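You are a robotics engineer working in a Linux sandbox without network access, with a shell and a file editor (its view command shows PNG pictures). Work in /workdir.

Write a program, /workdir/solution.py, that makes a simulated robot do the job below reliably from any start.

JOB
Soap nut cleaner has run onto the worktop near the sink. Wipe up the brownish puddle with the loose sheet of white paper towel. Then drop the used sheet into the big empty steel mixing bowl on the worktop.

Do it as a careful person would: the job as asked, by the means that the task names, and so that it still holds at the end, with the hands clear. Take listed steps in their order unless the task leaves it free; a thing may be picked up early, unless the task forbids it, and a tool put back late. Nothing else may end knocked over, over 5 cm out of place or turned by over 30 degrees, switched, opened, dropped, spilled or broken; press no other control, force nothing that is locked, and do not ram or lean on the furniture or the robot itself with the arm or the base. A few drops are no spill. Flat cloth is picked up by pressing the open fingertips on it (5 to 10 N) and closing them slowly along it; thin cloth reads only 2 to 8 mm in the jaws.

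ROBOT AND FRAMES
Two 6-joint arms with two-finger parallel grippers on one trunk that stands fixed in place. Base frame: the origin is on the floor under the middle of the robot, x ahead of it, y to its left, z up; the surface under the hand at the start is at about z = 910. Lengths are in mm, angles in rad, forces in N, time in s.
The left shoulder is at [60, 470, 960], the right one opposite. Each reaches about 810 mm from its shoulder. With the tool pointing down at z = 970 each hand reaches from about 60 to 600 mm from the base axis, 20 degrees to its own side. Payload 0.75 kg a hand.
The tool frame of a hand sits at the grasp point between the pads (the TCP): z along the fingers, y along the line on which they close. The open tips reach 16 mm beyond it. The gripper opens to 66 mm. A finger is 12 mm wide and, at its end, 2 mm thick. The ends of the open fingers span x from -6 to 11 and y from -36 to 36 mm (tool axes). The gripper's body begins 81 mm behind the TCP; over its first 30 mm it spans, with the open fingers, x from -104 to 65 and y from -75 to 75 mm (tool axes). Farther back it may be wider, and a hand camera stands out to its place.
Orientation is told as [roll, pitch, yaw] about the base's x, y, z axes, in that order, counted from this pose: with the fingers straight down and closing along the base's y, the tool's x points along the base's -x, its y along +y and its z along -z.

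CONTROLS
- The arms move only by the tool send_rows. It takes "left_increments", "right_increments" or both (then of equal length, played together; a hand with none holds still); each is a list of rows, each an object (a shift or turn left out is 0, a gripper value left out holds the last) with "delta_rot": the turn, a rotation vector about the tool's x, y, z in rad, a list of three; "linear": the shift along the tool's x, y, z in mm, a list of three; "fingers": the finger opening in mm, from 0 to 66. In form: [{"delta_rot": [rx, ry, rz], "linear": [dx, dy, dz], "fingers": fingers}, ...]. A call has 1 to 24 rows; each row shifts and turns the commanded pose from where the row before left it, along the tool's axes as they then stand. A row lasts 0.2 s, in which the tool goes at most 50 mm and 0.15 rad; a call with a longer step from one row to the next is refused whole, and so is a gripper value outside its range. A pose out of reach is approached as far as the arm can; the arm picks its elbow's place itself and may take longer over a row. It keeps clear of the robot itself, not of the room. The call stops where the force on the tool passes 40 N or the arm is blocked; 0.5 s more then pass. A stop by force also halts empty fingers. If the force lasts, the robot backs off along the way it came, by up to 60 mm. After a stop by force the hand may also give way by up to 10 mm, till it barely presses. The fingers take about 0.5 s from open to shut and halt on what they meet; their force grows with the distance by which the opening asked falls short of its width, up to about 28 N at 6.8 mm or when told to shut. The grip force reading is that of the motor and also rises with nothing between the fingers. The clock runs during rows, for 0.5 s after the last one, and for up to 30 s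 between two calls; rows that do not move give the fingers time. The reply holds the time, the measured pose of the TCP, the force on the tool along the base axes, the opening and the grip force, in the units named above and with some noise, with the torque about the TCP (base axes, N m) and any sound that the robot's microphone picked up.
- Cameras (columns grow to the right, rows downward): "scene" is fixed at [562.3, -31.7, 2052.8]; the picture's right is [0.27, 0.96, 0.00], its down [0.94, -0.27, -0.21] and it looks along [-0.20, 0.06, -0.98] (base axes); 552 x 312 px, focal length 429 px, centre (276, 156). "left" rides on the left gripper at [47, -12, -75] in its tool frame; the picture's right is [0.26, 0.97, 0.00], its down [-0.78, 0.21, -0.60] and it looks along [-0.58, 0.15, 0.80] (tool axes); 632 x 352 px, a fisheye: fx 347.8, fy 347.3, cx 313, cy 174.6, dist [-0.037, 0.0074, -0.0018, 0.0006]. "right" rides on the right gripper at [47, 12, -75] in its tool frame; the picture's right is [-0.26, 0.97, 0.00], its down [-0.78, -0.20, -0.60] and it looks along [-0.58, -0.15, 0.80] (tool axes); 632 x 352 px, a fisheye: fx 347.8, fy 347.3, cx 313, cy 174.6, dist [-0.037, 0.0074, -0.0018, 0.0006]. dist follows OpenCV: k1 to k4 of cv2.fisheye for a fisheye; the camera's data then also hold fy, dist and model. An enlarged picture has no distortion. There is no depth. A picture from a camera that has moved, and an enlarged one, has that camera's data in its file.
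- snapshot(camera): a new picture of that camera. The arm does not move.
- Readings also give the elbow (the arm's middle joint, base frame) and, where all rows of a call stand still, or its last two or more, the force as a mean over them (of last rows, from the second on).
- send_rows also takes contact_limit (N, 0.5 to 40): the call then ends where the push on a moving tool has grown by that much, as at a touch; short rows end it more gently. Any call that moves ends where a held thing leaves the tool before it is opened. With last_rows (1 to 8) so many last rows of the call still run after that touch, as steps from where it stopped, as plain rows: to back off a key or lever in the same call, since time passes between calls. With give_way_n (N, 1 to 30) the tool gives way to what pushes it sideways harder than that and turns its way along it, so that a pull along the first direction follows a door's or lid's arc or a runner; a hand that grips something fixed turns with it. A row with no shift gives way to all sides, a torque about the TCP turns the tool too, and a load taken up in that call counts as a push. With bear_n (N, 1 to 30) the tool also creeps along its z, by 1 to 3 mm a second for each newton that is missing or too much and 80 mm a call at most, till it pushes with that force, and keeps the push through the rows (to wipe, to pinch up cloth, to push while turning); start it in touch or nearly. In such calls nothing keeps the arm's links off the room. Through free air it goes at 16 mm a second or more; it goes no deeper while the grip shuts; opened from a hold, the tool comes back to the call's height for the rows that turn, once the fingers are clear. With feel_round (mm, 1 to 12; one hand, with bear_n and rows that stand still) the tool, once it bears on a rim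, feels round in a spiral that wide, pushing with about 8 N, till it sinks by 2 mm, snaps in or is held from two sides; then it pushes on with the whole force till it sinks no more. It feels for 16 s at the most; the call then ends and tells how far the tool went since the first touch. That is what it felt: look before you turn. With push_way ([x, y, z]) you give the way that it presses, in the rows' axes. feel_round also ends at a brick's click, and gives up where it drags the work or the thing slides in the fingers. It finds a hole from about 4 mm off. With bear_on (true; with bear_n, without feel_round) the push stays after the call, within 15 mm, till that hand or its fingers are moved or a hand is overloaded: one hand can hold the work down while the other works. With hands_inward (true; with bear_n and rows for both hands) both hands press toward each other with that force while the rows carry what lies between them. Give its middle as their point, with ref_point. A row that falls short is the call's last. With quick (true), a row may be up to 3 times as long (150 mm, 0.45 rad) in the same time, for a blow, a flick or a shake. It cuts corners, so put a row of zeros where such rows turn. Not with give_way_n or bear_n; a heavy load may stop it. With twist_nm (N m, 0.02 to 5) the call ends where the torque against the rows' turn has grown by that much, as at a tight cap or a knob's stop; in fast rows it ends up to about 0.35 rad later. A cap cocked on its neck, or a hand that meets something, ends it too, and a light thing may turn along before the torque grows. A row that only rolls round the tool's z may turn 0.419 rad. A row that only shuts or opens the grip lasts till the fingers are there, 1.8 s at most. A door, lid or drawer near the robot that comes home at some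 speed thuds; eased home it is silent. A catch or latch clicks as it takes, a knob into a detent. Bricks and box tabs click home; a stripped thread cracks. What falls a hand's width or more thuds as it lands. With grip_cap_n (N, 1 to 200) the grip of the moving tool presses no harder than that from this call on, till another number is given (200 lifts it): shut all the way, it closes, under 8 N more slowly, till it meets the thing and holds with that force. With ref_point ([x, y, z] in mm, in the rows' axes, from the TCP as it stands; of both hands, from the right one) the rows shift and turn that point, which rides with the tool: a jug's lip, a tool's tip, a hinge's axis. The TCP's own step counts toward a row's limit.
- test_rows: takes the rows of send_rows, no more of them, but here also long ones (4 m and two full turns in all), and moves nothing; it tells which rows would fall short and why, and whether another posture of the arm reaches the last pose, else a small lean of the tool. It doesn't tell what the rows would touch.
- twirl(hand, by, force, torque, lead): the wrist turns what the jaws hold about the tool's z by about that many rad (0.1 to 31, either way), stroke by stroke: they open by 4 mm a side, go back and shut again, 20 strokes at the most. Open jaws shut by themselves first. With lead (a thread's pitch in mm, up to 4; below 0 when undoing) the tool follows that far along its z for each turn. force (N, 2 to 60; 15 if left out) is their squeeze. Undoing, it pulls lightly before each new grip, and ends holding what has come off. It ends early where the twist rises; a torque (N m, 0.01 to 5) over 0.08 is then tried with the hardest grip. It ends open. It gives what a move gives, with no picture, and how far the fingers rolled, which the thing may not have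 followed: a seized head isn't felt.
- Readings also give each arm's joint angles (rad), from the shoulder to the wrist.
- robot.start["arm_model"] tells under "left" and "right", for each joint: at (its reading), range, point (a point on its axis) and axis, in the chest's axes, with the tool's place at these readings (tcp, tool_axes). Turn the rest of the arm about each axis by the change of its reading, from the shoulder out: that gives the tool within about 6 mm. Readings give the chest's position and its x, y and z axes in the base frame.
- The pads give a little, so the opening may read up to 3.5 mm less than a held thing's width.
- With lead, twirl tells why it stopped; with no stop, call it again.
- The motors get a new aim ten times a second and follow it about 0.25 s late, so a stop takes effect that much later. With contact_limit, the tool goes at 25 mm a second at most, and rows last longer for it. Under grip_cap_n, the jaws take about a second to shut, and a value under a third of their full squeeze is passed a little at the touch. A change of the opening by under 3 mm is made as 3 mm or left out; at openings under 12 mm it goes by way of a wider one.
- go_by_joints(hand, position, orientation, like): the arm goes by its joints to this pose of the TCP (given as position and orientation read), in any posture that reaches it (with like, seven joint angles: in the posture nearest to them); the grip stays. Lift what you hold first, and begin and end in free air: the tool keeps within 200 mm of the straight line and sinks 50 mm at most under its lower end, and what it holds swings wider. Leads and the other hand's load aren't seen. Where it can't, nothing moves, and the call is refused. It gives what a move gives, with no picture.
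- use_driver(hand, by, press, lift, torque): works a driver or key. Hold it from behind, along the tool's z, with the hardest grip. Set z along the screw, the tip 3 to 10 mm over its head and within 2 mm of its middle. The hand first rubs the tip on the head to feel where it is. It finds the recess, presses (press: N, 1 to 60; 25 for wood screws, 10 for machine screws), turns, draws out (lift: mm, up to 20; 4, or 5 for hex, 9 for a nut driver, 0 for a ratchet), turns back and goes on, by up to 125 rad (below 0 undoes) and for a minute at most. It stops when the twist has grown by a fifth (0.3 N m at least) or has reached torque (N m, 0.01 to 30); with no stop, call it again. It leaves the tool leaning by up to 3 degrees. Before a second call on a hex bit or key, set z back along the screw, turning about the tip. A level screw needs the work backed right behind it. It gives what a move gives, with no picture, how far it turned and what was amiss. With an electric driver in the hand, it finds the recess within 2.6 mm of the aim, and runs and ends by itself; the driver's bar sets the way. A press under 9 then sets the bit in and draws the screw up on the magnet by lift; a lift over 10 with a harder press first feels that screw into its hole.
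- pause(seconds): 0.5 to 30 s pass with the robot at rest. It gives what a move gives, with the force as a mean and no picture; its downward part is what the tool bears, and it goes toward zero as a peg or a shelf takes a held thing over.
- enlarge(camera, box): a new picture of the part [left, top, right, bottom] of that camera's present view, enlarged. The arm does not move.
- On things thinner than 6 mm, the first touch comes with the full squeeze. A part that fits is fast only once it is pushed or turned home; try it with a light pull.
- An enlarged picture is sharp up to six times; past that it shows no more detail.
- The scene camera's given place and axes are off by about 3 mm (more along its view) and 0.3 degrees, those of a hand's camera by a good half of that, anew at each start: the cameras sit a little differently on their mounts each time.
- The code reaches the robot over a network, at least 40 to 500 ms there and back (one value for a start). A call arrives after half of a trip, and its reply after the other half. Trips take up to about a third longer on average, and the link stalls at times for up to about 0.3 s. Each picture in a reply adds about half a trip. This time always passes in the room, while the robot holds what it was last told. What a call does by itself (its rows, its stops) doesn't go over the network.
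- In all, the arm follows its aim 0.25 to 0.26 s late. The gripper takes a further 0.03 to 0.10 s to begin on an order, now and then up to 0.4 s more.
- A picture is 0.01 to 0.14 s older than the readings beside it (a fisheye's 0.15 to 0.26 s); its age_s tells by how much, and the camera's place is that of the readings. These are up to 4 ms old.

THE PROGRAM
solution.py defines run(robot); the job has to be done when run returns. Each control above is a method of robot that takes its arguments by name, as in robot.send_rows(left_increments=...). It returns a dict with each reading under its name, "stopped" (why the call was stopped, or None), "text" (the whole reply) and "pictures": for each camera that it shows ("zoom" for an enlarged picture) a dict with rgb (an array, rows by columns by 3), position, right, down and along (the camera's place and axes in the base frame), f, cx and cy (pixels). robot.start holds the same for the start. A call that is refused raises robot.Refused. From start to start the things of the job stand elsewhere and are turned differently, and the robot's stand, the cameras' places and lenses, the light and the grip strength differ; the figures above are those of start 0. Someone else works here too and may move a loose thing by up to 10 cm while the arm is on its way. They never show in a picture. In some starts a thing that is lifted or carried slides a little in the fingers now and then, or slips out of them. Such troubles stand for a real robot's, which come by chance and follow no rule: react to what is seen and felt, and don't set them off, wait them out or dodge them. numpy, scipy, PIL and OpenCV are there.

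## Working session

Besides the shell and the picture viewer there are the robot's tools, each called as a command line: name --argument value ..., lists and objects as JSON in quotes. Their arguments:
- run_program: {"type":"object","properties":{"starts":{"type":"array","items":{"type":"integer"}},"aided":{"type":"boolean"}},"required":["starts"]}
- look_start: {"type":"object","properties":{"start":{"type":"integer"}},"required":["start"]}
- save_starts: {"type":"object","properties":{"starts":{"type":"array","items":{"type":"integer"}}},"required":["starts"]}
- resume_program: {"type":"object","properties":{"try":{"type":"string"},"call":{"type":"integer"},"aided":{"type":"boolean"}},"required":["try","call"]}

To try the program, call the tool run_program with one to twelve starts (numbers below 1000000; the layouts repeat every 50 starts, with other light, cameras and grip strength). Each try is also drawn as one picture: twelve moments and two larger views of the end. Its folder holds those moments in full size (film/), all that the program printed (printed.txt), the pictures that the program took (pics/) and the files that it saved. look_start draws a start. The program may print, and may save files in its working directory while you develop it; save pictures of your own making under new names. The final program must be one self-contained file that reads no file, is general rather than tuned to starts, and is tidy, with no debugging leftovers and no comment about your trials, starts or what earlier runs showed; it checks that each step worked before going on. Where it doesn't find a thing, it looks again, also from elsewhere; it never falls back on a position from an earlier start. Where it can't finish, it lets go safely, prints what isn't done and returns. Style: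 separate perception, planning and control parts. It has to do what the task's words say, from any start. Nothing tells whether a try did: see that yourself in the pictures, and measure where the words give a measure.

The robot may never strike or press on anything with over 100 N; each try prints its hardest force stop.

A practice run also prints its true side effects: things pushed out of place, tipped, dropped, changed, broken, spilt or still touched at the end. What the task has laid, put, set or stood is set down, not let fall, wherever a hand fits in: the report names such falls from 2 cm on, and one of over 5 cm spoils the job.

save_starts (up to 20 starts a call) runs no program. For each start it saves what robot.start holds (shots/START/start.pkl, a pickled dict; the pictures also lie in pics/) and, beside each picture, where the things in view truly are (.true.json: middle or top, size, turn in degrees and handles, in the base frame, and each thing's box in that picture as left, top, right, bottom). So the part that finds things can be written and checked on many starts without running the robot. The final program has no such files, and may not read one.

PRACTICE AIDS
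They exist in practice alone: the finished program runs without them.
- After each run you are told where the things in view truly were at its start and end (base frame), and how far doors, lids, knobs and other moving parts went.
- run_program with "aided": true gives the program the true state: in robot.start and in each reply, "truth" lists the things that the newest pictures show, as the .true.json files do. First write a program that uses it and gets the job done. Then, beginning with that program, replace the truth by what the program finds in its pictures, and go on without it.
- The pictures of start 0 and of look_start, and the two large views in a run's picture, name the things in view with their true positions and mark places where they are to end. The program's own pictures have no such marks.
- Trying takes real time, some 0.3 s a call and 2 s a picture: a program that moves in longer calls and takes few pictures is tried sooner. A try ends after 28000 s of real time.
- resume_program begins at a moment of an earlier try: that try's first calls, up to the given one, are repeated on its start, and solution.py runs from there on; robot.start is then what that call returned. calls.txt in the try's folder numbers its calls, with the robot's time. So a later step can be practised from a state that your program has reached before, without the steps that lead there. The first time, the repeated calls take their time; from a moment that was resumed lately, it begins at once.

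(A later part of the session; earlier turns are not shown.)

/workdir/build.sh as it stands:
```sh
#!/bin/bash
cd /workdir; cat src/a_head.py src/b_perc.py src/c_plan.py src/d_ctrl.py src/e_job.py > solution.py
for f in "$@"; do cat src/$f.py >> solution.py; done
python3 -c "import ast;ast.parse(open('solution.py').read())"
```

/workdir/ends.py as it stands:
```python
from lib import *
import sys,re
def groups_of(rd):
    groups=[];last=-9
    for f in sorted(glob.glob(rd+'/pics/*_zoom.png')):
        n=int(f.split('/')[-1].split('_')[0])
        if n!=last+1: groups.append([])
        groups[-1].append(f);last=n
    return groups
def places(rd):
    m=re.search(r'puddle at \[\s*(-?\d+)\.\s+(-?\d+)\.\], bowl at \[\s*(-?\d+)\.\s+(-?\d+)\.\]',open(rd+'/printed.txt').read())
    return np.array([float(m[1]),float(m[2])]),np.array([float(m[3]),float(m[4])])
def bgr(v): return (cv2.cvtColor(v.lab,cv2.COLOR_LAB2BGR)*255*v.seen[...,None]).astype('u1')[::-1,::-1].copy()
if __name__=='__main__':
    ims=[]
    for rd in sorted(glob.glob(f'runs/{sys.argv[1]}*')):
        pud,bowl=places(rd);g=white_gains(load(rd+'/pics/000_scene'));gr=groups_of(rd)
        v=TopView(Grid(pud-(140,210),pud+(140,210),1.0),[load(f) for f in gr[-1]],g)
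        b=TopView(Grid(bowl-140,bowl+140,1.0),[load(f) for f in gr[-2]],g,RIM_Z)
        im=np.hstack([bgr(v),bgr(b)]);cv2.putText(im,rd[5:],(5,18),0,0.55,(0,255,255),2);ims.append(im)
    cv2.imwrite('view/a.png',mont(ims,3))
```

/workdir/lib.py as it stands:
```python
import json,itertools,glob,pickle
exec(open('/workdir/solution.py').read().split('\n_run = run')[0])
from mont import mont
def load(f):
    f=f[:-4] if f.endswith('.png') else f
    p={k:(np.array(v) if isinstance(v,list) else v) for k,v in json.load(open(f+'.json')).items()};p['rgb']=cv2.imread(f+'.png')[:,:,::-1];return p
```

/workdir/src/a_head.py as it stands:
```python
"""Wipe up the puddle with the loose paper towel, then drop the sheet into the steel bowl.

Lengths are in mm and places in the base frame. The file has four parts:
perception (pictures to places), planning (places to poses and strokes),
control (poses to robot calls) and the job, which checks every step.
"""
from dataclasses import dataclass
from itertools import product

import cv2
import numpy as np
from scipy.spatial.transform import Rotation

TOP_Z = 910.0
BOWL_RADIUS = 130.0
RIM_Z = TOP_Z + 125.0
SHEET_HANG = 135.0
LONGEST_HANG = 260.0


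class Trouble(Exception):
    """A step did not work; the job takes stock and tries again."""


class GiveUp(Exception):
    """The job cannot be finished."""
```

```bash
cd /workdir && python3 ends.py 017 && ./build.sh && awk 'length>100{print FILENAME":"FNR": "length}' solution.py; python3 -m pyflakes solution.py 2>&1 | head; sed -n '/^# -* job/,$p' solution.py
```

```text
python3.13: No module named pyflakes
# ----------------------------------------------------------------------- job

class Job:
    PINCH_FORCE = 7.0
    WIPE_FORCE = 5.0
    MOST_PASSES = 10
    MOST_TROUBLES = 14
    WIPE_ZONE = np.array([160.0, 210.0])
    BOWL_ZONE = np.array([160.0, 160.0])

    def __init__(self, robot):
        self.robot, self.eyes = robot, Eyes(robot)
        self.grid = self.eyes.grid
        self.arms = [Arm(robot, side) for side in ("left", "right")]
        self.bowl = self.perch = None
        self.passes = self.missed_pinches = 0
        self.dry = self.delivered = False

    # Looking

    def views(self):
        """Ever new views of the worktop: from the scene camera, then from the hands."""
        for _ in range(2):
            yield self.eyes.look()
        for arm in self.arms:
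            if not arm.holds():
                yield from self.look_round(arm)
        yield self.eyes.look()

    def look_round(self, arm):
        """Views from a hand's camera, taken on a tour that ends at rest."""
        views = []
        for aside in (300, 170, 50):
            xy = np.array([250, aside * np.sign(arm.reach.shoulder[1])])
            arm.move(arm.reach.pose_towards(xy, TOP_Z + 330, least_lean=0, most_lean=15))
            views.append(self.eyes.look(arm.side))
        arm.move(arm.rest)
        return views[::-1]

    def survey(self):
        """Finds the puddle and the bowl, and notes the free worktop."""
        for arm in self.arms:
            if np.linalg.norm(arm.aim.position - arm.rest.position) > 40:
                higher = max(0, arm.aim.position[2] - arm.rest.position[2])
                arm.move(arm.rest.shifted((0, 0, higher)))
        first, puddle = None, None
        for top, rim in self.views():
            first = first or top
            if puddle is None:
                puddle = find_puddle(top)
            if self.bowl is None:
                self.bowl = find_bowl(rim)
            if puddle is not None and self.bowl is not None:
                break
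        else:
            raise GiveUp("the puddle or the steel bowl was not found")
        self.free = first.stone()
        for outline in (puddle, find_flat_sheet(first)):
            if outline is not None:
                self.free |= self.grid.grow(outline, 14)
        self.free = self.grid.closed(self.free, 8)
        self.puddle = self.grid.xy[puddle].mean(axis=0)
        self.wet = self.grid.xy[self.grid.grow(puddle, 15)]
        self.empty_bowl = self.look_into_bowl()
        print(f"puddle at {self.puddle.round()}, bowl at {self.bowl.round()}")

    def free_places(self, margin):
        return self.grid.xy[::2, ::2][self.grid.depth(self.free)[::2, ::2] > margin]

    def follow_bowl(self, top, rim):
        """Notes where the bowl stands now, and tells whether it has been moved."""
        bowl = find_bowl(rim, self.bowl)
        shift = 0 if bowl is None else np.linalg.norm(bowl - self.bowl)
        moved = shift > rim.slack + 10
        if moved:
            print(f"the bowl now stands at {bowl.round()}")
            bared = top.stone() & self.grid.grow(top.hidden_by_bowl(self.bowl), 20)
            self.free = self.grid.closed(self.free | bared, 8)
        if shift > rim.slack:
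            self.bowl = bowl
        return moved

    def look_into_bowl(self):
        return self.eyes.look_closely(self.bowl, self.BOWL_ZONE, RIM_Z)

    def knows_empty_bowl(self):
        """Whether the close view of the empty bowl shows it where it stands now."""
        return np.linalg.norm(self.empty_bowl.grid.middle - self.bowl) < 7

    def check_bowl(self):
        if self.follow_bowl(*self.eyes.look()):
            raise Trouble("the bowl was moved")

    def locate_sheet(self):
        for top, rim in self.views():
            self.follow_bowl(top, rim)
            outline = None if self.passes else find_flat_sheet(top)
            if outline is None:
                outline = find_fallen_sheet(top, self.free, self.bowl)
            if outline is not None:
                return outline
        raise GiveUp("the sheet was not found")

    def check_delivery(self):
        """Looks whether the sheet lies in the bowl, and all of it."""
        top, rim = self.eyes.look()
        self.follow_bowl(top, rim)
        view = self.look_into_bowl()
        paper = find_new_paper(view, self.empty_bowl)
        inside = view.grid.area(paper & view.grid.near(self.bowl, BOWL_RADIUS - 8))
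        self.perch = find_perch(view.grid, paper, self.bowl) if self.knows_empty_bowl() else None
        beside = find_fallen_sheet(top, self.free, self.bowl)
        self.delivered = inside > 2500 and self.perch is None and beside is None
        print(f"paper in the bowl: {inside:.0f} mm2, on its rim: {self.perch is not None}, "
              f"on the worktop: {beside is not None}")

    # Moving

    def travel(self, pose):
        """Goes to a pose in free air, higher up where the way leads past the bowl."""
        arm = self.arm
        start, end = arm.aim.position, pose.position
        way = np.linspace(start, end, 20)[1:-1]
        if np.linalg.norm(way[:, :2] - self.bowl, axis=1).min() < BOWL_RADIUS + 45:
            rises = [arm.reach.pose_towards(p[:2], OVER_RIM_Z)
                     for p in (start, end) if p[2] < OVER_RIM_Z - 10]
            arm.move(*rises, pose)
        else:
            arm.move(pose)

    def come_down(self, pose):
        """Goes to just above a pose at the worktop."""
        arm = self.arm
        lean = np.degrees(np.arccos(-pose.axes[2, 2]))
        self.travel(arm.reach.pose_towards(pose.position[:2], CARRY_Z, lean, max(lean, 45)))
        self.check_bowl()
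        arm.move(pose.shifted((0, 0, HOVER_Z - TOUCH_Z)), step=20)

    def stand_aside(self):
        """Carries the sheet out of the camera's view of the wiped place."""
        arm = self.arm
        xy = self.puddle + (0, np.sign(arm.reach.shoulder[1]) * (self.WIPE_ZONE[1] + 130))
        by_bowl = np.linalg.norm(xy - self.bowl) < BOWL_RADIUS + 150
        self.travel(arm.reach.pose_towards(xy, OVER_RIM_Z if by_bowl else CARRY_Z))

    # Steps

    def fetch_sheet(self, arms):
        """Pinches the sheet up off the worktop, with the nearest of these arms that can."""
        outline = self.locate_sheet()
        middle = thickest_place(self.grid, outline)
        before, _ = self.eyes.look()
        for arm in sorted(arms, key=lambda a: a.reach.distance(middle)):
            pose = plan_pinch(arm.reach, self.grid, outline, self.free, self.bowl)
            if pose is not None:
                break
        else:
            raise GiveUp("the sheet lies where no hand can get at it")
        self.arm = arm
        print(f"pinching the sheet at {pose.position[:2].round()} with the {arm.side} hand")
        force = self.PINCH_FORCE + min(3, 2 * self.missed_pinches)
        arm.open()
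        self.come_down(pose)
        arm.touch_down(force)
        if sheet_has_moved(before, self.eyes.look()[0], outline):
            raise Trouble("the sheet was moved")
        arm.level(force)
        arm.pinch(force)
        self.lift_sheet(CARRY_Z)

    def pluck_sheet(self):
        """Takes the sheet off the bowl's rim, with the fingertips just over the steel."""
        if self.missed_pinches > 2:
            raise GiveUp("the sheet could not be taken off the rim")
        perch, self.perch = self.perch, None
        self.arm = arm = min(self.arms, key=lambda a: a.reach.distance(perch))
        print(f"plucking the sheet off the rim at {perch.round()} with the {arm.side} hand")
        height = RIM_Z + (TOUCH_Z - TOP_Z) + 2 - 3 * self.missed_pinches
        arm.open()
        self.travel(arm.reach.pose_towards(perch, OVER_RIM_Z))
        arm.sink_to(arm.reach.pose_towards(perch, height, most_lean=40))
        arm.pinch()
        self.lift_sheet(OVER_RIM_Z)

    def lift_sheet(self, z):
        if not self.arm.holds():
            self.missed_pinches += 1
            raise Trouble("the pinch caught nothing")
        self.arm.lift(z)
        self.missed_pinches = 0

    def wipe_once(self):
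        """One pass over the wet places. The first begins by letting the sheet soak."""
        arm = self.arm
        corners = plan_lanes(self.wet, shift=(0, 0, 12, -12)[self.passes % 4])
        if self.passes == 0:
            corners = np.vstack([self.puddle, corners])
        axes, path = plan_wipe(arm.reach, corners, self.free_places(24), self.bowl)
        self.come_down(Pose(np.append(path[0], TOUCH_Z), axes))
        self.passes += 1
        arm.touch_down(self.WIPE_FORCE)
        if self.passes == 1:
            arm.bear([{}] * 40, self.WIPE_FORCE)
        arm.stroke(path, self.WIPE_FORCE)
        arm.lift()

    def inspect(self):
        """Looks closely for liquid that is left."""
        self.stand_aside()
        self.follow_bowl(*self.eyes.look())
        view = self.eyes.look_closely(self.puddle, self.WIPE_ZONE)
        on_worktop = self.grid.read(self.grid.depth(self.free) > 5, view.grid.xy)
        self.wet, area = find_drops(view, on_worktop & ~view.hidden_by_bowl(self.bowl))
        print(f"after {self.passes} passes, {area:.0f} mm2 of liquid are left")
        self.dry = area <= (0 if self.passes < 4 else 80)

    def wipe_dry(self):
        if self.passes and not self.dry:
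            self.inspect()
        while not self.dry and self.passes < self.MOST_PASSES:
            self.wipe_once()
            self.inspect()

    def hand_over(self):
        """Lays the sheet down for the other arm, which is nearer to the bowl."""
        giver = self.arm
        taker = next(arm for arm in self.arms if arm is not giver)
        if plan_drop(taker.reach, self.bowl) is None:
            raise GiveUp("the bowl is out of reach")
        places = self.free_places(90)
        self.come_down(plan_hand_over(giver.reach, taker.reach, places, self.puddle, self.bowl))
        giver.open()
        giver.lift()
        self.travel(giver.rest)
        self.fetch_sheet([taker])

    def deliver(self):
        """Lowers the sheet into the bowl and lets go."""
        arm = self.arm
        if not self.knows_empty_bowl():
            self.travel(arm.rest.shifted((0, 0, OVER_RIM_Z - arm.rest.position[2])))
            self.follow_bowl(*self.eyes.look())
            self.empty_bowl = self.look_into_bowl()
        plan = plan_drop(arm.reach, self.bowl)
        if plan is None:
            self.hand_over()
            return
        high, entry, release = plan
        here = arm.aim.position[:2]
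        gate = arm.reach.pose_towards(here + 0.3 * (self.bowl - here), high.position[2], 30)
        arm.move(gate, high, step=25)
        self.check_bowl()
        arm.move(entry, step=15)
        arm.sink_to(release)
        self.check_bowl()
        arm.open()
        arm.move(entry, step=20)
        self.travel(arm.rest)
        self.check_delivery()
        if not self.delivered:
            raise Trouble("the sheet does not lie in the bowl")

    def recover(self):
        """Frees the hand after a trouble; an empty one goes back to rest."""
        arm = self.arm
        if not arm.holds():
            arm.open()
        by_bowl = np.linalg.norm(arm.measured().position[:2] - self.bowl) < BOWL_RADIUS + 45
        arm.lift(OVER_RIM_Z if by_bowl else CARRY_Z)
        if not arm.holds():
            self.travel(arm.rest)
            if self.passes:
                self.check_delivery()

    def work(self):
        self.survey()
        troubles, upset = 0, False
        while not self.delivered:
            try:
                if upset:
                    self.recover()
                    upset = False
                elif self.perch is not None:
                    self.pluck_sheet()
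                elif not self.arm.holds():
                    self.fetch_sheet(self.arms)
                else:
                    self.wipe_dry()
                    self.deliver()
            except Trouble as trouble:
                print(f"trouble: {trouble}")
                troubles, upset = troubles + 1, True
                if troubles > self.MOST_TROUBLES:
                    raise GiveUp("too many steps went wrong") from trouble

    def let_go(self):
        """Lays a held sheet on the worktop and takes the hand clear."""
        arm = self.arm
        if self.bowl is None:
            return
        arm.lift()
        if arm.holds():
            self.stand_aside()
            pose = arm.reach.pose_towards(arm.aim.position[:2], HOVER_Z + 20, most_lean=32)
            if clear_of_bowl(pose.position, pose.axes, self.bowl, 20)[0]:
                arm.move(pose, step=20)
        arm.open()
        arm.lift()
        self.travel(arm.rest)


def run(robot):
    job = Job(robot)
    try:
        job.work()
    except (GiveUp, Trouble, robot.Refused) as reason:
        print(f"stopping: {reason}")
        try:
            job.let_go()
        except (GiveUp, Trouble, robot.Refused) as fault:
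            print(f"could not clear the hand: {fault}")
    if not job.dry:
        print("not done: the puddle is not all wiped up")
    if not job.delivered:
        print("not done: the sheet is not in the steel bowl")
    if job.dry and job.delivered:
        print("done: the worktop is dry and the sheet lies in the steel bowl")
```

View /workdir/view/a.png

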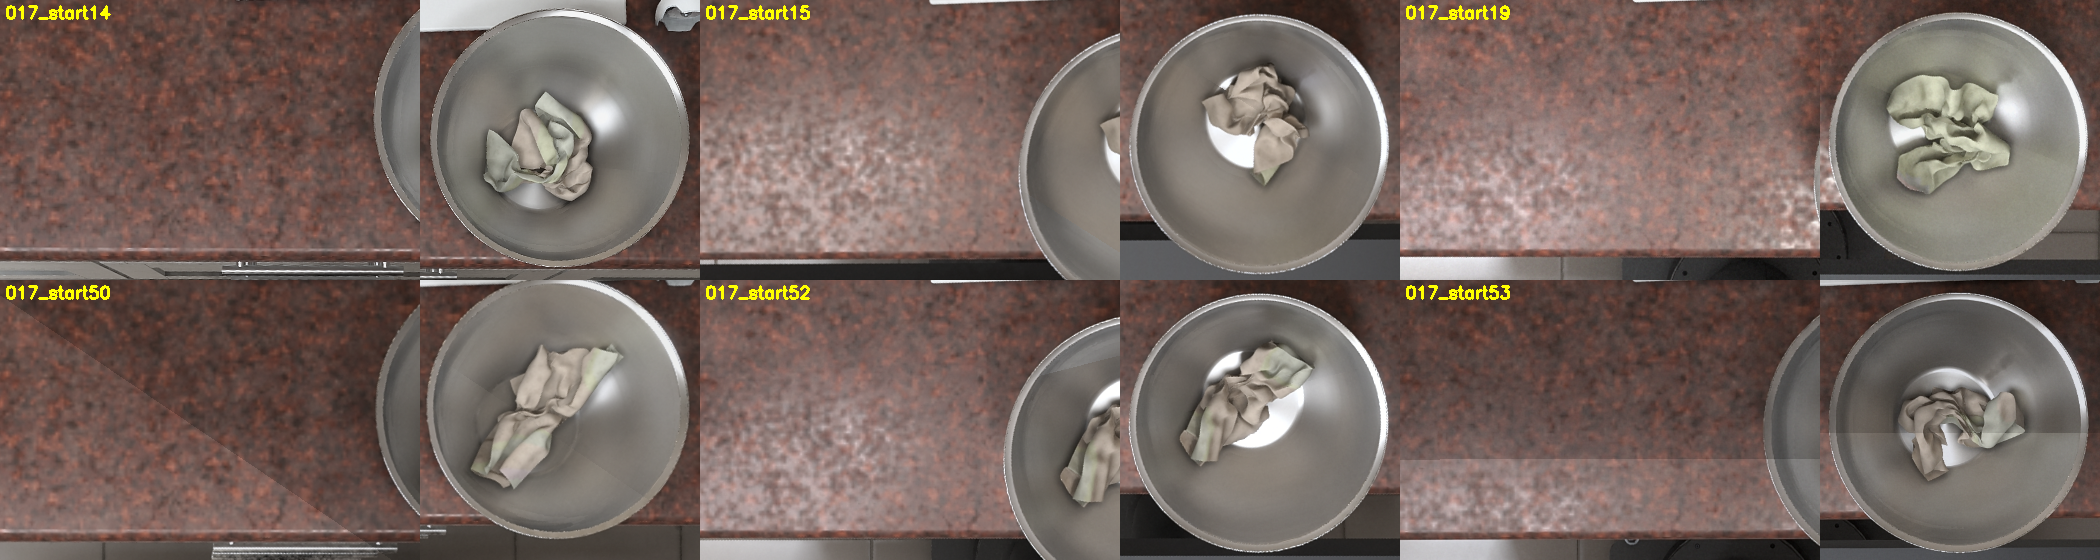

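```bash
cd /workdir && ./build.sh && grep -nE "FAULT|_Spy|DEV_|open\(.*\.(txt|json|pkl)|truth" solution.py; md5sum solution.py; wc -l solution.py
```

```text
aa9ad758b0b162d563291ee9a19b9f9f  solution.py
955 solution.py
```

run_program --starts '[20,21,22,23,24,25,26,27,28,29,30,31]'

```text
start 20: the program ran to its end; ended at 129 s after 64 calls; force stops 0; side effects: none; picture: runs/018_start20/film.png
truly, at the start (base frame, mm): paper towel middle [655.0, 184.0, 914.0], its own corners [[535.0, 284.0, 910.0], [547.0, 73.0, 914.0], [772.0, 84.0, 911.0], [759.0, 303.0, 910.0]], 96% lying open; steel mixing bowl middle [376.0, -174.0, 972.0], turned 175.0 degrees; whipping disc middle [547.0, -393.0, 942.0], turned to -0.0 degrees (shut 0.0, open 360.0); blender foot middle [624.0, -393.0, 941.0], turned -90.0 degrees; soap nut middle [591.0, -665.0, 923.0], turned -90.0 degrees; soap nut middle [603.0, -652.0, 923.0], turned -90.0 degrees; soap nut middle [625.0, -650.0, 923.0], turned -90.0 degrees; soap nut middle [611.0, -673.0, 923.0], turned -90.0 degrees; soap nut middle [601.0, -691.0, 922.0], turned -90.0 degrees; soap nut dish middle [630.0, -660.0, 925.0], turned -90.0 degrees
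truly, at the end (base frame, mm): paper towel middle [365.0, -187.0, 937.0], its own corners [[370.0, -111.0, 943.0], [358.0, -175.0, 916.0], [348.0, -250.0, 944.0], [397.0, -205.0, 923.0]], 18% lying open; steel mixing bowl middle [376.0, -174.0, 972.0], turned 175.0 degrees; whipping disc middle [547.0, -393.0, 942.0], turned to -0.0 degrees (shut 0.0, open 360.0); blender foot middle [624.0, -393.0, 941.0], turned -90.0 degrees; soap nut middle [591.0, -665.0, 923.0], turned -90.0 degrees; soap nut middle [603.0, -652.0, 923.0], turned -90.0 degrees; soap nut middle [625.0, -650.0, 923.0], turned -90.0 degrees; soap nut middle [611.0, -673.0, 923.0], turned -90.0 degrees; soap nut middle [601.0, -691.0, 922.0], turned -90.0 degrees; soap nut dish middle [630.0, -660.0, 925.0], turned -90.0 degrees
truly, parts that move: whipping disc turns from 0 (shut) to 360 (open) degrees: -0 at the start, -0 to -0 on the way, -0 at the end; spray bottle trigger turns from 0 (shut) to 20 (open) degrees: -0 at the start, -0 to -0 on the way, -0 at the end; top drawer slides from 0 (shut) to 635 (open) mm: 0 at the start, 0 to 0 on the way, 0 at the end; second drawer slides from 0 (shut) to 635 (open) mm: 0 at the start, 0 to 0 on the way, 0 at the end
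puddle at [394.  48.], bowl at [ 382. -176.]
pinching the sheet at [640. 188.] with the left hand
after 1 passes, 186 mm2 of liquid are left
after 2 passes, 0 mm2 of liquid are left
paper in the bowl: 19659 mm2, on its rim: False, on the worktop: False
done: the worktop is dry and the sheet lies in the steel bowl

start 21: the program ran to its end; ended at 136 s after 63 calls; force stops 0; side effects: none; picture: runs/018_start21/film.png
truly, at the start (base frame, mm): paper towel middle [655.0, 184.0, 914.0], its own corners [[535.0, 284.0, 910.0], [547.0, 73.0, 914.0], [772.0, 84.0, 911.0], [759.0, 303.0, 910.0]], 96% lying open; steel mixing bowl middle [373.0, -179.0, 972.0], turned 94.0 degrees; whipping disc middle [547.0, -393.0, 942.0], turned to -0.0 degrees (shut 0.0, open 360.0); blender foot middle [624.0, -393.0, 941.0], turned -90.0 degrees; soap nut middle [591.0, -665.0, 923.0], turned -90.0 degrees; soap nut middle [603.0, -652.0, 923.0], turned -90.0 degrees; soap nut middle [625.0, -650.0, 923.0], turned -90.0 degrees; soap nut middle [611.0, -673.0, 923.0], turned -90.0 degrees; soap nut middle [601.0, -691.0, 922.0], turned -90.0 degrees
truly, at the end (base frame, mm): paper towel middle [367.0, -171.0, 931.0], its own corners [[338.0, -82.0, 968.0], [322.0, -160.0, 916.0], [354.0, -212.0, 918.0], [408.0, -191.0, 917.0]], 23% lying open; steel mixing bowl middle [373.0, -179.0, 972.0], turned 94.0 degrees; whipping disc middle [547.0, -393.0, 942.0], turned to -0.0 degrees (shut 0.0, open 360.0); blender foot middle [624.0, -393.0, 941.0], turned -90.0 degrees; soap nut middle [591.0, -665.0, 923.0], turned -90.0 degrees; soap nut middle [603.0, -652.0, 923.0], turned -90.0 degrees; soap nut middle [625.0, -650.0, 923.0], turned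 -90.0 degrees; soap nut middle [611.0, -673.0, 923.0], turned -90.0 degrees; soap nut middle [601.0, -691.0, 922.0], turned -90.0 degrees
truly, parts that move: whipping disc turns from 0 (shut) to 360 (open) degrees: -0 at the start, -0 to -0 on the way, -0 at the end; spray bottle trigger turns from 0 (shut) to 20 (open) degrees: -0 at the start, -0 to -0 on the way, -0 at the end; top drawer slides from 0 (shut) to 635 (open) mm: 0 at the start, 0 to 0 on the way, 0 at the end; second drawer slides from 0 (shut) to 635 (open) mm: 0 at the start, 0 to 0 on the way, 0 at the end
puddle at [386.  53.], bowl at [ 370. -174.]
pinching the sheet at [640. 196.] with the left hand
after 1 passes, 534 mm2 of liquid are left
after 2 passes, 0 mm2 of liquid are left
paper in the bowl: 14179 mm2, on its rim: False, on the worktop: False
done: the worktop is dry and the sheet lies in the steel bowl

start 22: the program ran to its end; ended at 132 s after 62 calls; force stops 0; side effects: none; picture: runs/018_start22/film.png
truly, at the start (base frame, mm): paper towel middle [655.0, 184.0, 914.0], its own corners [[535.0, 284.0, 910.0], [547.0, 73.0, 914.0], [772.0, 84.0, 911.0], [759.0, 303.0, 910.0]], 96% lying open; steel mixing bowl middle [382.0, -172.0, 972.0], turned 5.0 degrees; whipping disc middle [547.0, -393.0, 942.0], turned to -0.0 degrees (shut 0.0, open 360.0); blender foot middle [624.0, -393.0, 941.0], turned -90.0 degrees; soap nut middle [591.0, -665.0, 923.0], turned -90.0 degrees; soap nut middle [603.0, -652.0, 923.0], turned -90.0 degrees; soap nut middle [625.0, -650.0, 923.0], turned -90.0 degrees; soap nut middle [611.0, -673.0, 923.0], turned -90.0 degrees; soap nut middle [601.0, -691.0, 922.0], turned -90.0 degrees
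truly, at the end (base frame, mm): paper towel middle [384.0, -175.0, 935.0], its own corners [[338.0, -86.0, 975.0], [347.0, -194.0, 915.0], [453.0, -208.0, 977.0], [394.0, -149.0, 914.0]], 27% lying open; steel mixing bowl middle [382.0, -172.0, 972.0], turned 5.0 degrees; whipping disc middle [547.0, -393.0, 942.0], turned to -0.0 degrees (shut 0.0, open 360.0); blender foot middle [624.0, -393.0, 941.0], turned -90.0 degrees; soap nut middle [591.0, -665.0, 923.0], turned -90.0 degrees; soap nut middle [603.0, -652.0, 923.0], turned -90.0 degrees; soap nut middle [625.0, -650.0, 923.0], turned -90.0 degrees; soap nut middle [611.0, -673.0, 923.0], turned -90.0 degrees; soap nut middle [601.0, -691.0, 922.0], turned -90.0 degrees
truly, parts that move: whipping disc turns from 0 (shut) to 360 (open) degrees: -0 at the start, -0 to -0 on the way, -0 at the end; spray bottle trigger turns from 0 (shut) to 20 (open) degrees: -0 at the start, -0 to -0 on the way, -0 at the end; top drawer slides from 0 (shut) to 635 (open) mm: 0 at the start, 0 to 0 on the way, 0 at the end; second drawer slides from 0 (shut) to 635 (open) mm: 0 at the start, 0 to 0 on the way, 0 at the end
puddle at [391.  44.], bowl at [ 386. -178.]
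pinching the sheet at [650. 184.] with the left hand
after 1 passes, 929 mm2 of liquid are left
after 2 passes, 0 mm2 of liquid are left
paper in the bowl: 18811 mm2, on its rim: False, on the worktop: False
done: the worktop is dry and the sheet lies in the steel bowl

start 23: the program ran to its end; ended at 146 s after 65 calls; force stops 0; side effects: none; picture: runs/018_start23/film.png
truly, at the start (base frame, mm): paper towel middle [655.0, 184.0, 914.0], its own corners [[535.0, 284.0, 910.0], [547.0, 73.0, 914.0], [772.0, 84.0, 911.0], [759.0, 303.0, 910.0]], 96% lying open; steel mixing bowl middle [371.0, -213.0, 972.0], turned -92.0 degrees; whipping disc middle [547.0, -393.0, 942.0], turned to -0.0 degrees (shut 0.0, open 360.0); blender foot middle [624.0, -393.0, 941.0], turned -90.0 degrees; soap nut middle [591.0, -665.0, 923.0], turned -90.0 degrees; soap nut middle [603.0, -652.0, 923.0], turned -90.0 degrees; soap nut middle [625.0, -650.0, 923.0], turned -90.0 degrees; soap nut middle [611.0, -673.0, 923.0], turned -90.0 degrees; soap nut middle [601.0, -691.0, 922.0], turned -90.0 degrees; soap nut dish middle [630.0, -660.0, 925.0], turned -90.0 degrees
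truly, at the end (base frame, mm): paper towel middle [363.0, -210.0, 933.0], its own corners [[382.0, -135.0, 940.0], [374.0, -170.0, 918.0], [364.0, -270.0, 919.0], [389.0, -216.0, 914.0]], 19% lying open; steel mixing bowl middle [371.0, -213.0, 972.0], turned -92.0 degrees; whipping disc middle [547.0, -393.0, 942.0], turned to -0.0 degrees (shut 0.0, open 360.0); blender foot middle [624.0, -393.0, 941.0], turned -90.0 degrees; soap nut middle [591.0, -665.0, 923.0], turned -90.0 degrees; soap nut middle [603.0, -652.0, 923.0], turned -90.0 degrees; soap nut middle [625.0, -650.0, 923.0], turned -90.0 degrees; soap nut middle [611.0, -673.0, 923.0], turned -90.0 degrees; soap nut middle [601.0, -691.0, 922.0], turned -90.0 degrees; soap nut dish middle [630.0, -660.0, 925.0], turned -90.0 degrees
truly, parts that move: whipping disc turns from 0 (shut) to 360 (open) degrees: -0 at the start, -0 to -0 on the way, -0 at the end; spray bottle trigger turns from 0 (shut) to 20 (open) degrees: -0 at the start, -0 to -0 on the way, -0 at the end; top drawer slides from 0 (shut) to 635 (open) mm: 0 at the start, 0 to 0 on the way, 0 at the end; second drawer slides from 0 (shut) to 635 (open) mm: 0 at the start, 0 to 0 on the way, 0 at the end
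puddle at [396.  57.], bowl at [ 376. -206.]
pinching the sheet at [660. 194.] with the left hand
after 1 passes, 542 mm2 of liquid are left
after 2 passes, 0 mm2 of liquid are left
paper in the bowl: 8552 mm2, on its rim: False, on the worktop: False
done: the worktop is dry and the sheet lies in the steel bowl

start 24: the program ran to its end; ended at 160 s after 74 calls; force stops 0; side effects: none; picture: runs/018_start24/film.png
truly, at the start (base frame, mm): paper towel middle [655.0, 184.0, 914.0], its own corners [[535.0, 284.0, 910.0], [547.0, 73.0, 914.0], [772.0, 84.0, 911.0], [759.0, 303.0, 910.0]], 96% lying open; steel mixing bowl middle [376.0, -181.0, 972.0], turned 11.0 degrees; whipping disc middle [547.0, -393.0, 942.0], turned to -0.0 degrees (shut 0.0, open 360.0); blender foot middle [624.0, -393.0, 941.0], turned -90.0 degrees; soap nut middle [591.0, -665.0, 923.0], turned -90.0 degrees; soap nut middle [603.0, -652.0, 923.0], turned -90.0 degrees; soap nut middle [625.0, -650.0, 923.0], turned -90.0 degrees; soap nut middle [611.0, -673.0, 923.0], turned -90.0 degrees; soap nut middle [601.0, -691.0, 922.0], turned -90.0 degrees; soap nut dish middle [630.0, -660.0, 925.0], turned -90.0 degrees
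truly, at the end (base frame, mm): paper towel middle [383.0, -174.0, 936.0], its own corners [[362.0, -95.0, 992.0], [352.0, -139.0, 924.0], [382.0, -239.0, 953.0], [414.0, -187.0, 914.0]], 24% lying open; steel mixing bowl middle [376.0, -181.0, 972.0], turned 11.0 degrees; whipping disc middle [547.0, -393.0, 942.0], turned to -0.0 degrees (shut 0.0, open 360.0); blender foot middle [624.0, -393.0, 941.0], turned -90.0 degrees; soap nut middle [591.0, -665.0, 923.0], turned -90.0 degrees; soap nut middle [603.0, -652.0, 923.0], turned -90.0 degrees; soap nut middle [625.0, -650.0, 923.0], turned -90.0 degrees; soap nut middle [611.0, -673.0, 923.0], turned -90.0 degrees; soap nut middle [601.0, -691.0, 922.0], turned -90.0 degrees; soap nut dish middle [630.0, -660.0, 925.0], turned -90.0 degrees
truly, parts that move: whipping disc turns from 0 (shut) to 360 (open) degrees: -0 at the start, -0 to -0 on the way, -0 at the end; spray bottle trigger turns from 0 (shut) to 20 (open) degrees: -0 at the start, -0 to -0 on the way, -0 at the end; top drawer slides from 0 (shut) to 635 (open) mm: 0 at the start, 0 to 0 on the way, 0 at the end; second drawer slides from 0 (shut) to 635 (open) mm: 0 at the start, 0 to 0 on the way, 0 at the end
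puddle at [393.  45.], bowl at [ 378. -184.]
pinching the sheet at [656. 184.] with the left hand
after 1 passes, 559 mm2 of liquid are left
after 2 passes, 0 mm2 of liquid are left
paper in the bowl: 12053 mm2, on its rim: False, on the worktop: False
done: the worktop is dry and the sheet lies in the steel bowl

start 25: the program ran to its end; ended at 244 s after 111 calls; force stops 0; side effects: none; picture: runs/018_start25/film.png
truly, at the start (base frame, mm): paper towel middle [655.0, 384.0, 914.0], its own corners [[535.0, 484.0, 910.0], [547.0, 273.0, 914.0], [772.0, 284.0, 911.0], [759.0, 503.0, 910.0]], 96% lying open; steel mixing bowl middle [363.0, -132.0, 972.0], turned 1.0 degrees; soap nut middle [591.0, -465.0, 923.0], turned -90.0 degrees; soap nut middle [601.0, -491.0, 922.0], turned -90.0 degrees; soap nut middle [603.0, -452.0, 923.0], turned -90.0 degrees; soap nut middle [611.0, -473.0, 923.0], turned -90.0 degrees; soap nut middle [625.0, -450.0, 923.0], turned -90.0 degrees; soap nut middle [626.0, -498.0, 922.0], turned -90.0 degrees; soap nut dish middle [630.0, -460.0, 925.0], turned -90.0 degrees; soap nut middle [636.0, -463.0, 923.0], turned -90.0 degrees; soap nut middle [641.0, -484.0, 923.0], turned -90.0 degrees; soap nut middle [653.0, -441.0, 923.0], turned -90.0 degrees; soap nut middle [676.0, -448.0, 923.0], turned -90.0 degrees
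truly, at the end (base frame, mm): paper towel middle [374.0, -142.0, 931.0], its own corners [[383.0, -106.0, 917.0], [315.0, -121.0, 916.0], [425.0, -217.0, 974.0], [403.0, -142.0, 917.0]], 21% lying open; steel mixing bowl middle [363.0, -132.0, 972.0], turned 1.0 degrees; soap nut middle [591.0, -465.0, 923.0], turned -90.0 degrees; soap nut middle [601.0, -491.0, 922.0], turned -90.0 degrees; soap nut middle [603.0, -452.0, 923.0], turned -90.0 degrees; soap nut middle [611.0, -473.0, 923.0], turned -90.0 degrees; soap nut middle [625.0, -450.0, 923.0], turned -90.0 degrees; soap nut middle [626.0, -498.0, 922.0], turned -90.0 degrees; soap nut dish middle [630.0, -460.0, 925.0], turned -90.0 degrees; soap nut middle [636.0, -463.0, 923.0], turned -90.0 degrees; soap nut middle [641.0, -484.0, 923.0], turned -90.0 degrees; soap nut middle [653.0, -441.0, 923.0], turned -90.0 degrees; soap nut middle [676.0, -448.0, 923.0], turned -90.0 degrees
truly, parts that move: spray bottle trigger turns from 0 (shut) to 20 (open) degrees: -0 at the start, -0 to -0 on the way, -0 at the end; top drawer slides from 0 (shut) to 635 (open) mm: 0 at the start, 0 to 0 on the way, 0 at the end; second drawer slides from 0 (shut) to 635 (open) mm: 0 at the start, 0 to 0 on the way, 0 at the end
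puddle at [393. 248.], bowl at [ 364. -138.]
pinching the sheet at [652. 386.] with the left hand
trouble: the pinch caught nothing
pinching the sheet at [654. 384.] with the left hand
trouble: the pinch caught nothing
pinching the sheet at [660. 394.] with the left hand
after 1 passes, 425 mm2 of liquid are left
after 2 passes, 25 mm2 of liquid are left
after 3 passes, 0 mm2 of liquid are left
paper in the bowl: 15370 mm2, on its rim: False, on the worktop: False
done: the worktop is dry and the sheet lies in the steel bowl

start 26: the program ran to its end; ended at 145 s after 65 calls; force stops 0; side effects: none; picture: runs/018_start26/film.png
truly, at the start (base frame, mm): paper towel middle [655.0, 184.0, 914.0], its own corners [[535.0, 284.0, 910.0], [547.0, 73.0, 914.0], [772.0, 84.0, 911.0], [759.0, 303.0, 910.0]], 96% lying open; steel mixing bowl middle [386.0, -196.0, 972.0], turned 86.0 degrees; whipping disc middle [547.0, -393.0, 942.0], turned to -0.0 degrees (shut 0.0, open 360.0); blender foot middle [624.0, -393.0, 941.0], turned -90.0 degrees; soap nut middle [591.0, -665.0, 923.0], turned -90.0 degrees; soap nut middle [603.0, -652.0, 923.0], turned -90.0 degrees; soap nut middle [625.0, -650.0, 923.0], turned -90.0 degrees; soap nut middle [611.0, -673.0, 923.0], turned -90.0 degrees; soap nut middle [601.0, -691.0, 922.0], turned -90.0 degrees
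truly, at the end (base frame, mm): paper towel middle [397.0, -196.0, 933.0], its own corners [[375.0, -123.0, 954.0], [359.0, -211.0, 925.0], [444.0, -282.0, 969.0], [422.0, -158.0, 916.0]], 28% lying open; steel mixing bowl middle [386.0, -196.0, 972.0], turned 86.0 degrees; whipping disc middle [547.0, -393.0, 942.0], turned to -0.0 degrees (shut 0.0, open 360.0); blender foot middle [624.0, -393.0, 941.0], turned -90.0 degrees; soap nut middle [591.0, -665.0, 923.0], turned -90.0 degrees; soap nut middle [603.0, -652.0, 923.0], turned -90.0 degrees; soap nut middle [625.0, -650.0, 923.0], turned -90.0 degrees; soap nut middle [611.0, -673.0, 923.0], turned -90.0 degrees; soap nut middle [601.0, -691.0, 922.0], turned -90.0 degrees
truly, parts that move: whipping disc turns from 0 (shut) to 360 (open) degrees: -0 at the start, -0 to -0 on the way, -0 at the end; spray bottle trigger turns from 0 (shut) to 20 (open) degrees: -0 at the start, -0 to -0 on the way, -0 at the end; top drawer slides from 0 (shut) to 635 (open) mm: 0 at the start, 0 to 0 on the way, 0 at the end; second drawer slides from 0 (shut) to 635 (open) mm: 0 at the start, 0 to 0 on the way, 0 at the end
puddle at [394.  57.], bowl at [ 390. -192.]
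pinching the sheet at [660. 196.] with the left hand
after 1 passes, 498 mm2 of liquid are left
after 2 passes, 0 mm2 of liquid are left
paper in the bowl: 16343 mm2, on its rim: False, on the worktop: False
done: the worktop is dry and the sheet lies in the steel bowl

start 27: the program ran to its end; ended at 141 s after 66 calls; force stops 0; side effects: none; picture: runs/018_start27/film.png
truly, at the start (base frame, mm): paper towel middle [605.0, 234.0, 914.0], its own corners [[485.0, 334.0, 910.0], [497.0, 123.0, 914.0], [722.0, 134.0, 911.0], [709.0, 353.0, 910.0]], 96% lying open; steel mixing bowl middle [330.0, -169.0, 972.0], turned 4.0 degrees; whipping disc middle [497.0, -343.0, 942.0], turned to -0.0 degrees (shut 0.0, open 360.0); soap nut middle [541.0, -615.0, 923.0], turned -90.0 degrees; soap nut middle [553.0, -602.0, 923.0], turned -90.0 degrees; blender foot middle [574.0, -343.0, 941.0], turned -90.0 degrees; soap nut middle [561.0, -623.0, 923.0], turned -90.0 degrees; soap nut middle [575.0, -600.0, 923.0], turned -90.0 degrees; soap nut middle [551.0, -641.0, 922.0], turned -90.0 degrees; soap nut dish middle [580.0, -610.0, 925.0], turned -90.0 degrees; soap nut middle [586.0, -613.0, 923.0], turned -90.0 degrees; soap nut middle [603.0, -591.0, 923.0], turned -90.0 degrees; soap nut middle [576.0, -648.0, 922.0], turned -90.0 degrees; soap nut middle [591.0, -634.0, 923.0], turned -90.0 degrees; soap nut middle [626.0, -598.0, 923.0], turned -90.0 degrees
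truly, at the end (base frame, mm): paper towel middle [331.0, -175.0, 930.0], its own corners [[309.0, -100.0, 959.0], [340.0, -136.0, 916.0], [283.0, -245.0, 951.0], [356.0, -213.0, 917.0]], 20% lying open; steel mixing bowl middle [330.0, -169.0, 972.0], turned 4.0 degrees; whipping disc middle [497.0, -343.0, 942.0], turned to -0.0 degrees (shut 0.0, open 360.0); soap nut middle [541.0, -615.0, 923.0], turned -90.0 degrees; soap nut middle [553.0, -602.0, 923.0], turned -90.0 degrees; blender foot middle [574.0, -343.0, 941.0], turned -90.0 degrees; soap nut middle [561.0, -623.0, 923.0], turned -90.0 degrees; soap nut middle [575.0, -600.0, 923.0], turned -90.0 degrees; soap nut middle [551.0, -641.0, 922.0], turned -90.0 degrees; soap nut dish middle [580.0, -610.0, 925.0], turned -90.0 degrees; soap nut middle [586.0, -613.0, 923.0], turned -90.0 degrees; soap nut middle [603.0, -591.0, 923.0], turned -90.0 degrees; soap nut middle [576.0, -648.0, 922.0], turned -90.0 degrees; soap nut middle [591.0, -634.0, 923.0], turned -90.0 degrees; soap nut middle [626.0, -598.0, 923.0], turned -90.0 degrees
truly, parts that move: whipping disc turns from 0 (shut) to 360 (open) degrees: -0 at the start, -0 to -0 on the way, -0 at the end; spray bottle trigger turns from 0 (shut) to 20 (open) degrees: -0 at the start, -0 to -0 on the way, -0 at the end; top drawer slides from 0 (shut) to 635 (open) mm: 0 at the start, 0 to 0 on the way, 0 at the end; second drawer slides from 0 (shut) to 635 (open) mm: 0 at the start, 0 to 0 on the way, 0 at the end
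puddle at [344.  99.], bowl at [ 330. -170.]
pinching the sheet at [612. 238.] with the left hand
after 1 passes, 669 mm2 of liquid are left
after 2 passes, 0 mm2 of liquid are left
paper in the bowl: 11081 mm2, on its rim: False, on the worktop: False
done: the worktop is dry and the sheet lies in the steel bowl

start 28: the program ran to its end; ended at 136 s after 70 calls; force stops 0; side effects: none; picture: runs/018_start28/film.png
truly, at the start (base frame, mm): paper towel middle [605.0, 184.0, 914.0], its own corners [[485.0, 284.0, 910.0], [497.0, 73.0, 914.0], [722.0, 84.0, 911.0], [709.0, 303.0, 910.0]], 96% lying open; steel mixing bowl middle [340.0, -178.0, 972.0], turned -177.0 degrees; whipping disc middle [497.0, -393.0, 942.0], turned to -0.0 degrees (shut 0.0, open 360.0); blender foot middle [574.0, -393.0, 941.0], turned -90.0 degrees; soap nut middle [541.0, -665.0, 923.0], turned -90.0 degrees; soap nut middle [553.0, -652.0, 923.0], turned -90.0 degrees; soap nut middle [575.0, -650.0, 923.0], turned -90.0 degrees; soap nut middle [561.0, -673.0, 923.0], turned -90.0 degrees; soap nut middle [551.0, -691.0, 922.0], turned -90.0 degrees; soap nut dish middle [580.0, -660.0, 925.0], turned -90.0 degrees; soap nut middle [586.0, -663.0, 923.0], turned -90.0 degrees; soap nut middle [603.0, -641.0, 923.0], turned -90.0 degrees; soap nut middle [576.0, -698.0, 922.0], turned -90.0 degrees; soap nut middle [591.0, -684.0, 923.0], turned -90.0 degrees; soap nut middle [626.0, -648.0, 923.0], turned -90.0 degrees
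truly, at the end (base frame, mm): paper towel middle [341.0, -160.0, 933.0], its own corners [[329.0, -98.0, 942.0], [307.0, -158.0, 919.0], [350.0, -233.0, 914.0], [350.0, -163.0, 914.0]], 19% lying open; steel mixing bowl middle [340.0, -178.0, 972.0], turned -177.0 degrees; whipping disc middle [497.0, -393.0, 942.0], turned to -0.0 degrees (shut 0.0, open 360.0); blender foot middle [574.0, -393.0, 941.0], turned -90.0 degrees; soap nut middle [541.0, -665.0, 923.0], turned -90.0 degrees; soap nut middle [553.0, -652.0, 923.0], turned -90.0 degrees; soap nut middle [575.0, -650.0, 923.0], turned -90.0 degrees; soap nut middle [561.0, -673.0, 923.0], turned -90.0 degrees; soap nut middle [551.0, -691.0, 922.0], turned -90.0 degrees; soap nut dish middle [580.0, -660.0, 925.0], turned -90.0 degrees; soap nut middle [586.0, -663.0, 923.0], turned -90.0 degrees; soap nut middle [603.0, -641.0, 923.0], turned -90.0 degrees; soap nut middle [576.0, -698.0, 922.0], turned -90.0 degrees; soap nut middle [591.0, -684.0, 923.0], turned -90.0 degrees; soap nut middle [626.0, -648.0, 923.0], turned -90.0 degrees
truly, parts that move: whipping disc turns from 0 (shut) to 360 (open) degrees: -0 at the start, -0 to -0 on the way, -0 at the end; spray bottle trigger turns from 0 (shut) to 20 (open) degrees: -0 at the start, -0 to -0 on the way, -0 at the end; top drawer slides from 0 (shut) to 635 (open) mm: 0 at the start, 0 to 0 on the way, 0 at the end; second drawer slides from 0 (shut) to 635 (open) mm: 0 at the start, 0 to 0 on the way, 0 at the end
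puddle at [335.  51.], bowl at [ 332. -176.]
pinching the sheet at [600. 190.] with the left hand
after 1 passes, 1192 mm2 of liquid are left
after 2 passes, 0 mm2 of liquid are left
paper in the bowl: 14684 mm2, on its rim: False, on the worktop: False
done: the worktop is dry and the sheet lies in the steel bowl

start 29: the program ran to its end; ended at 174 s after 77 calls; force stops 0; side effects: none; picture: runs/018_start29/film.png
truly, at the start (base frame, mm): paper towel middle [655.0, 184.0, 914.0], its own corners [[535.0, 284.0, 910.0], [547.0, 73.0, 914.0], [772.0, 84.0, 911.0], [759.0, 303.0, 910.0]], 96% lying open; steel mixing bowl middle [378.0, -169.0, 972.0], turned 96.0 degrees; whipping disc middle [547.0, -393.0, 942.0], turned to -0.0 degrees (shut 0.0, open 360.0); blender foot middle [624.0, -393.0, 941.0], turned -90.0 degrees; soap nut middle [591.0, -665.0, 923.0], turned -90.0 degrees; soap nut middle [603.0, -652.0, 923.0], turned -90.0 degrees; soap nut middle [625.0, -650.0, 923.0], turned -90.0 degrees; soap nut middle [611.0, -673.0, 923.0], turned -90.0 degrees; soap nut middle [601.0, -691.0, 922.0], turned -90.0 degrees
truly, at the end (base frame, mm): paper towel middle [400.0, -167.0, 927.0], its own corners [[353.0, -128.0, 915.0], [408.0, -143.0, 914.0], [420.0, -231.0, 935.0], [457.0, -150.0, 942.0]], 22% lying open; steel mixing bowl middle [378.0, -169.0, 972.0], turned 96.0 degrees; whipping disc middle [547.0, -393.0, 942.0], turned to -0.0 degrees (shut 0.0, open 360.0); blender foot middle [624.0, -393.0, 941.0], turned -90.0 degrees; soap nut middle [591.0, -665.0, 923.0], turned -90.0 degrees; soap nut middle [603.0, -652.0, 923.0], turned -90.0 degrees; soap nut middle [625.0, -650.0, 923.0], turned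 -90.0 degrees; soap nut middle [611.0, -673.0, 923.0], turned -90.0 degrees; soap nut middle [601.0, -691.0, 922.0], turned -90.0 degrees
truly, parts that move: whipping disc turns from 0 (shut) to 360 (open) degrees: -0 at the start, -0 to -0 on the way, -0 at the end; spray bottle trigger turns from 0 (shut) to 20 (open) degrees: -0 at the start, -0 to -0 on the way, -0 at the end; top drawer slides from 0 (shut) to 635 (open) mm: 0 at the start, 0 to 0 on the way, 0 at the end; second drawer slides from 0 (shut) to 635 (open) mm: 0 at the start, 0 to 0 on the way, 0 at the end
puddle at [400.  44.], bowl at [ 384. -176.]
pinching the sheet at [668. 182.] with the left hand
after 1 passes, 329 mm2 of liquid are left
after 2 passes, 66 mm2 of liquid are left
after 3 passes, 0 mm2 of liquid are left
paper in the bowl: 21728 mm2, on its rim: False, on the worktop: False
done: the worktop is dry and the sheet lies in the steel bowl

start 30: the program ran to its end; ended at 132 s after 65 calls; force stops 0; side effects: none; picture: runs/018_start30/film.png
truly, at the start (base frame, mm): paper towel middle [655.0, 184.0, 914.0], its own corners [[535.0, 284.0, 910.0], [547.0, 73.0, 914.0], [772.0, 84.0, 911.0], [759.0, 303.0, 910.0]], 96% lying open; steel mixing bowl middle [393.0, -184.0, 972.0], turned 179.0 degrees; whipping disc middle [547.0, -393.0, 942.0], turned to -0.0 degrees (shut 0.0, open 360.0); blender foot middle [624.0, -393.0, 941.0], turned -90.0 degrees; soap nut middle [591.0, -665.0, 923.0], turned -90.0 degrees; soap nut middle [603.0, -652.0, 923.0], turned -90.0 degrees; soap nut middle [625.0, -650.0, 923.0], turned -90.0 degrees; soap nut middle [611.0, -673.0, 923.0], turned -90.0 degrees; soap nut middle [601.0, -691.0, 922.0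], turned -90.0 degrees; soap nut dish middle [630.0, -660.0, 925.0], turned -90.0 degrees
truly, at the end (base frame, mm): paper towel middle [389.0, -180.0, 931.0], its own corners [[325.0, -133.0, 979.0], [332.0, -203.0, 931.0], [423.0, -218.0, 950.0], [420.0, -126.0, 926.0]], 32% lying open; steel mixing bowl middle [393.0, -184.0, 972.0], turned 179.0 degrees; whipping disc middle [547.0, -393.0, 942.0], turned to -0.0 degrees (shut 0.0, open 360.0); blender foot middle [624.0, -393.0, 941.0], turned -90.0 degrees; soap nut middle [591.0, -665.0, 923.0], turned -90.0 degrees; soap nut middle [603.0, -652.0, 923.0], turned -90.0 degrees; soap nut middle [625.0, -650.0, 923.0], turned -90.0 degrees; soap nut middle [611.0, -673.0, 923.0], turned -90.0 degrees; soap nut middle [601.0, -691.0, 922.0], turned -90.0 degrees; soap nut dish middle [630.0, -660.0, 925.0], turned -90.0 degrees
truly, parts that move: whipping disc turns from 0 (shut) to 360 (open) degrees: -0 at the start, -0 to -0 on the way, -0 at the end; spray bottle trigger turns from 0 (shut) to 20 (open) degrees: -0 at the start, -0 to -0 on the way, -0 at the end; top drawer slides from 0 (shut) to 635 (open) mm: 0 at the start, 0 to 0 on the way, 0 at the end; second drawer slides from 0 (shut) to 635 (open) mm: 0 at the start, 0 to 0 on the way, 0 at the end
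puddle at [390.  48.], bowl at [ 388. -182.]
pinching the sheet at [658. 184.] with the left hand
after 1 passes, 631 mm2 of liquid are left
after 2 passes, 0 mm2 of liquid are left
paper in the bowl: 23239 mm2, on its rim: False, on the worktop: False
done: the worktop is dry and the sheet lies in the steel bowl

start 31: the program ran to its end; ended at 168 s after 82 calls; force stops 0; side effects: none; picture: runs/018_start31/film.png
truly, at the start (base frame, mm): paper towel middle [705.0, 134.0, 914.0], its own corners [[585.0, 234.0, 910.0], [597.0, 23.0, 914.0], [822.0, 34.0, 911.0], [809.0, 253.0, 910.0]], 96% lying open; steel mixing bowl middle [435.0, -272.0, 972.0], turned -3.0 degrees; whipping disc middle [597.0, -443.0, 942.0], turned to -0.0 degrees (shut 0.0, open 360.0); blender foot middle [674.0, -443.0, 941.0], turned -90.0 degrees
truly, at the end (base frame, mm): paper towel middle [420.0, -280.0, 927.0], its own corners [[421.0, -201.0, 956.0], [423.0, -265.0, 914.0], [398.0, -334.0, 968.0], [466.0, -285.0, 919.0]], 18% lying open; steel mixing bowl middle [435.0, -272.0, 972.0], turned -3.0 degrees; whipping disc middle [597.0, -443.0, 942.0], turned to -0.0 degrees (shut 0.0, open 360.0); blender foot middle [674.0, -443.0, 941.0], turned -90.0 degrees
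truly, parts that move: whipping disc turns from 0 (shut) to 360 (open) degrees: -0 at the start, -0 to -0 on the way, -0 at the end; spray bottle trigger turns from 0 (shut) to 20 (open) degrees: -0 at the start, -0 to -0 on the way, -0 at the end; top drawer slides from 0 (shut) to 635 (open) mm: 0 at the start, 0 to 0 on the way, 0 at the end; second drawer slides from 0 (shut) to 635 (open) mm: 0 at the start, 0 to 0 on the way, 0 at the end
puddle at [438.  -3.], bowl at [ 434. -276.]
pinching the sheet at [688. 142.] with the left hand
after 1 passes, 466 mm2 of liquid are left
after 2 passes, 0 mm2 of liquid are left
pinching the sheet at [424.  -6.] with the right hand
paper in the bowl: 16242 mm2, on its rim: False, on the worktop: False
done: the worktop is dry and the sheet lies in the steel bowl
```

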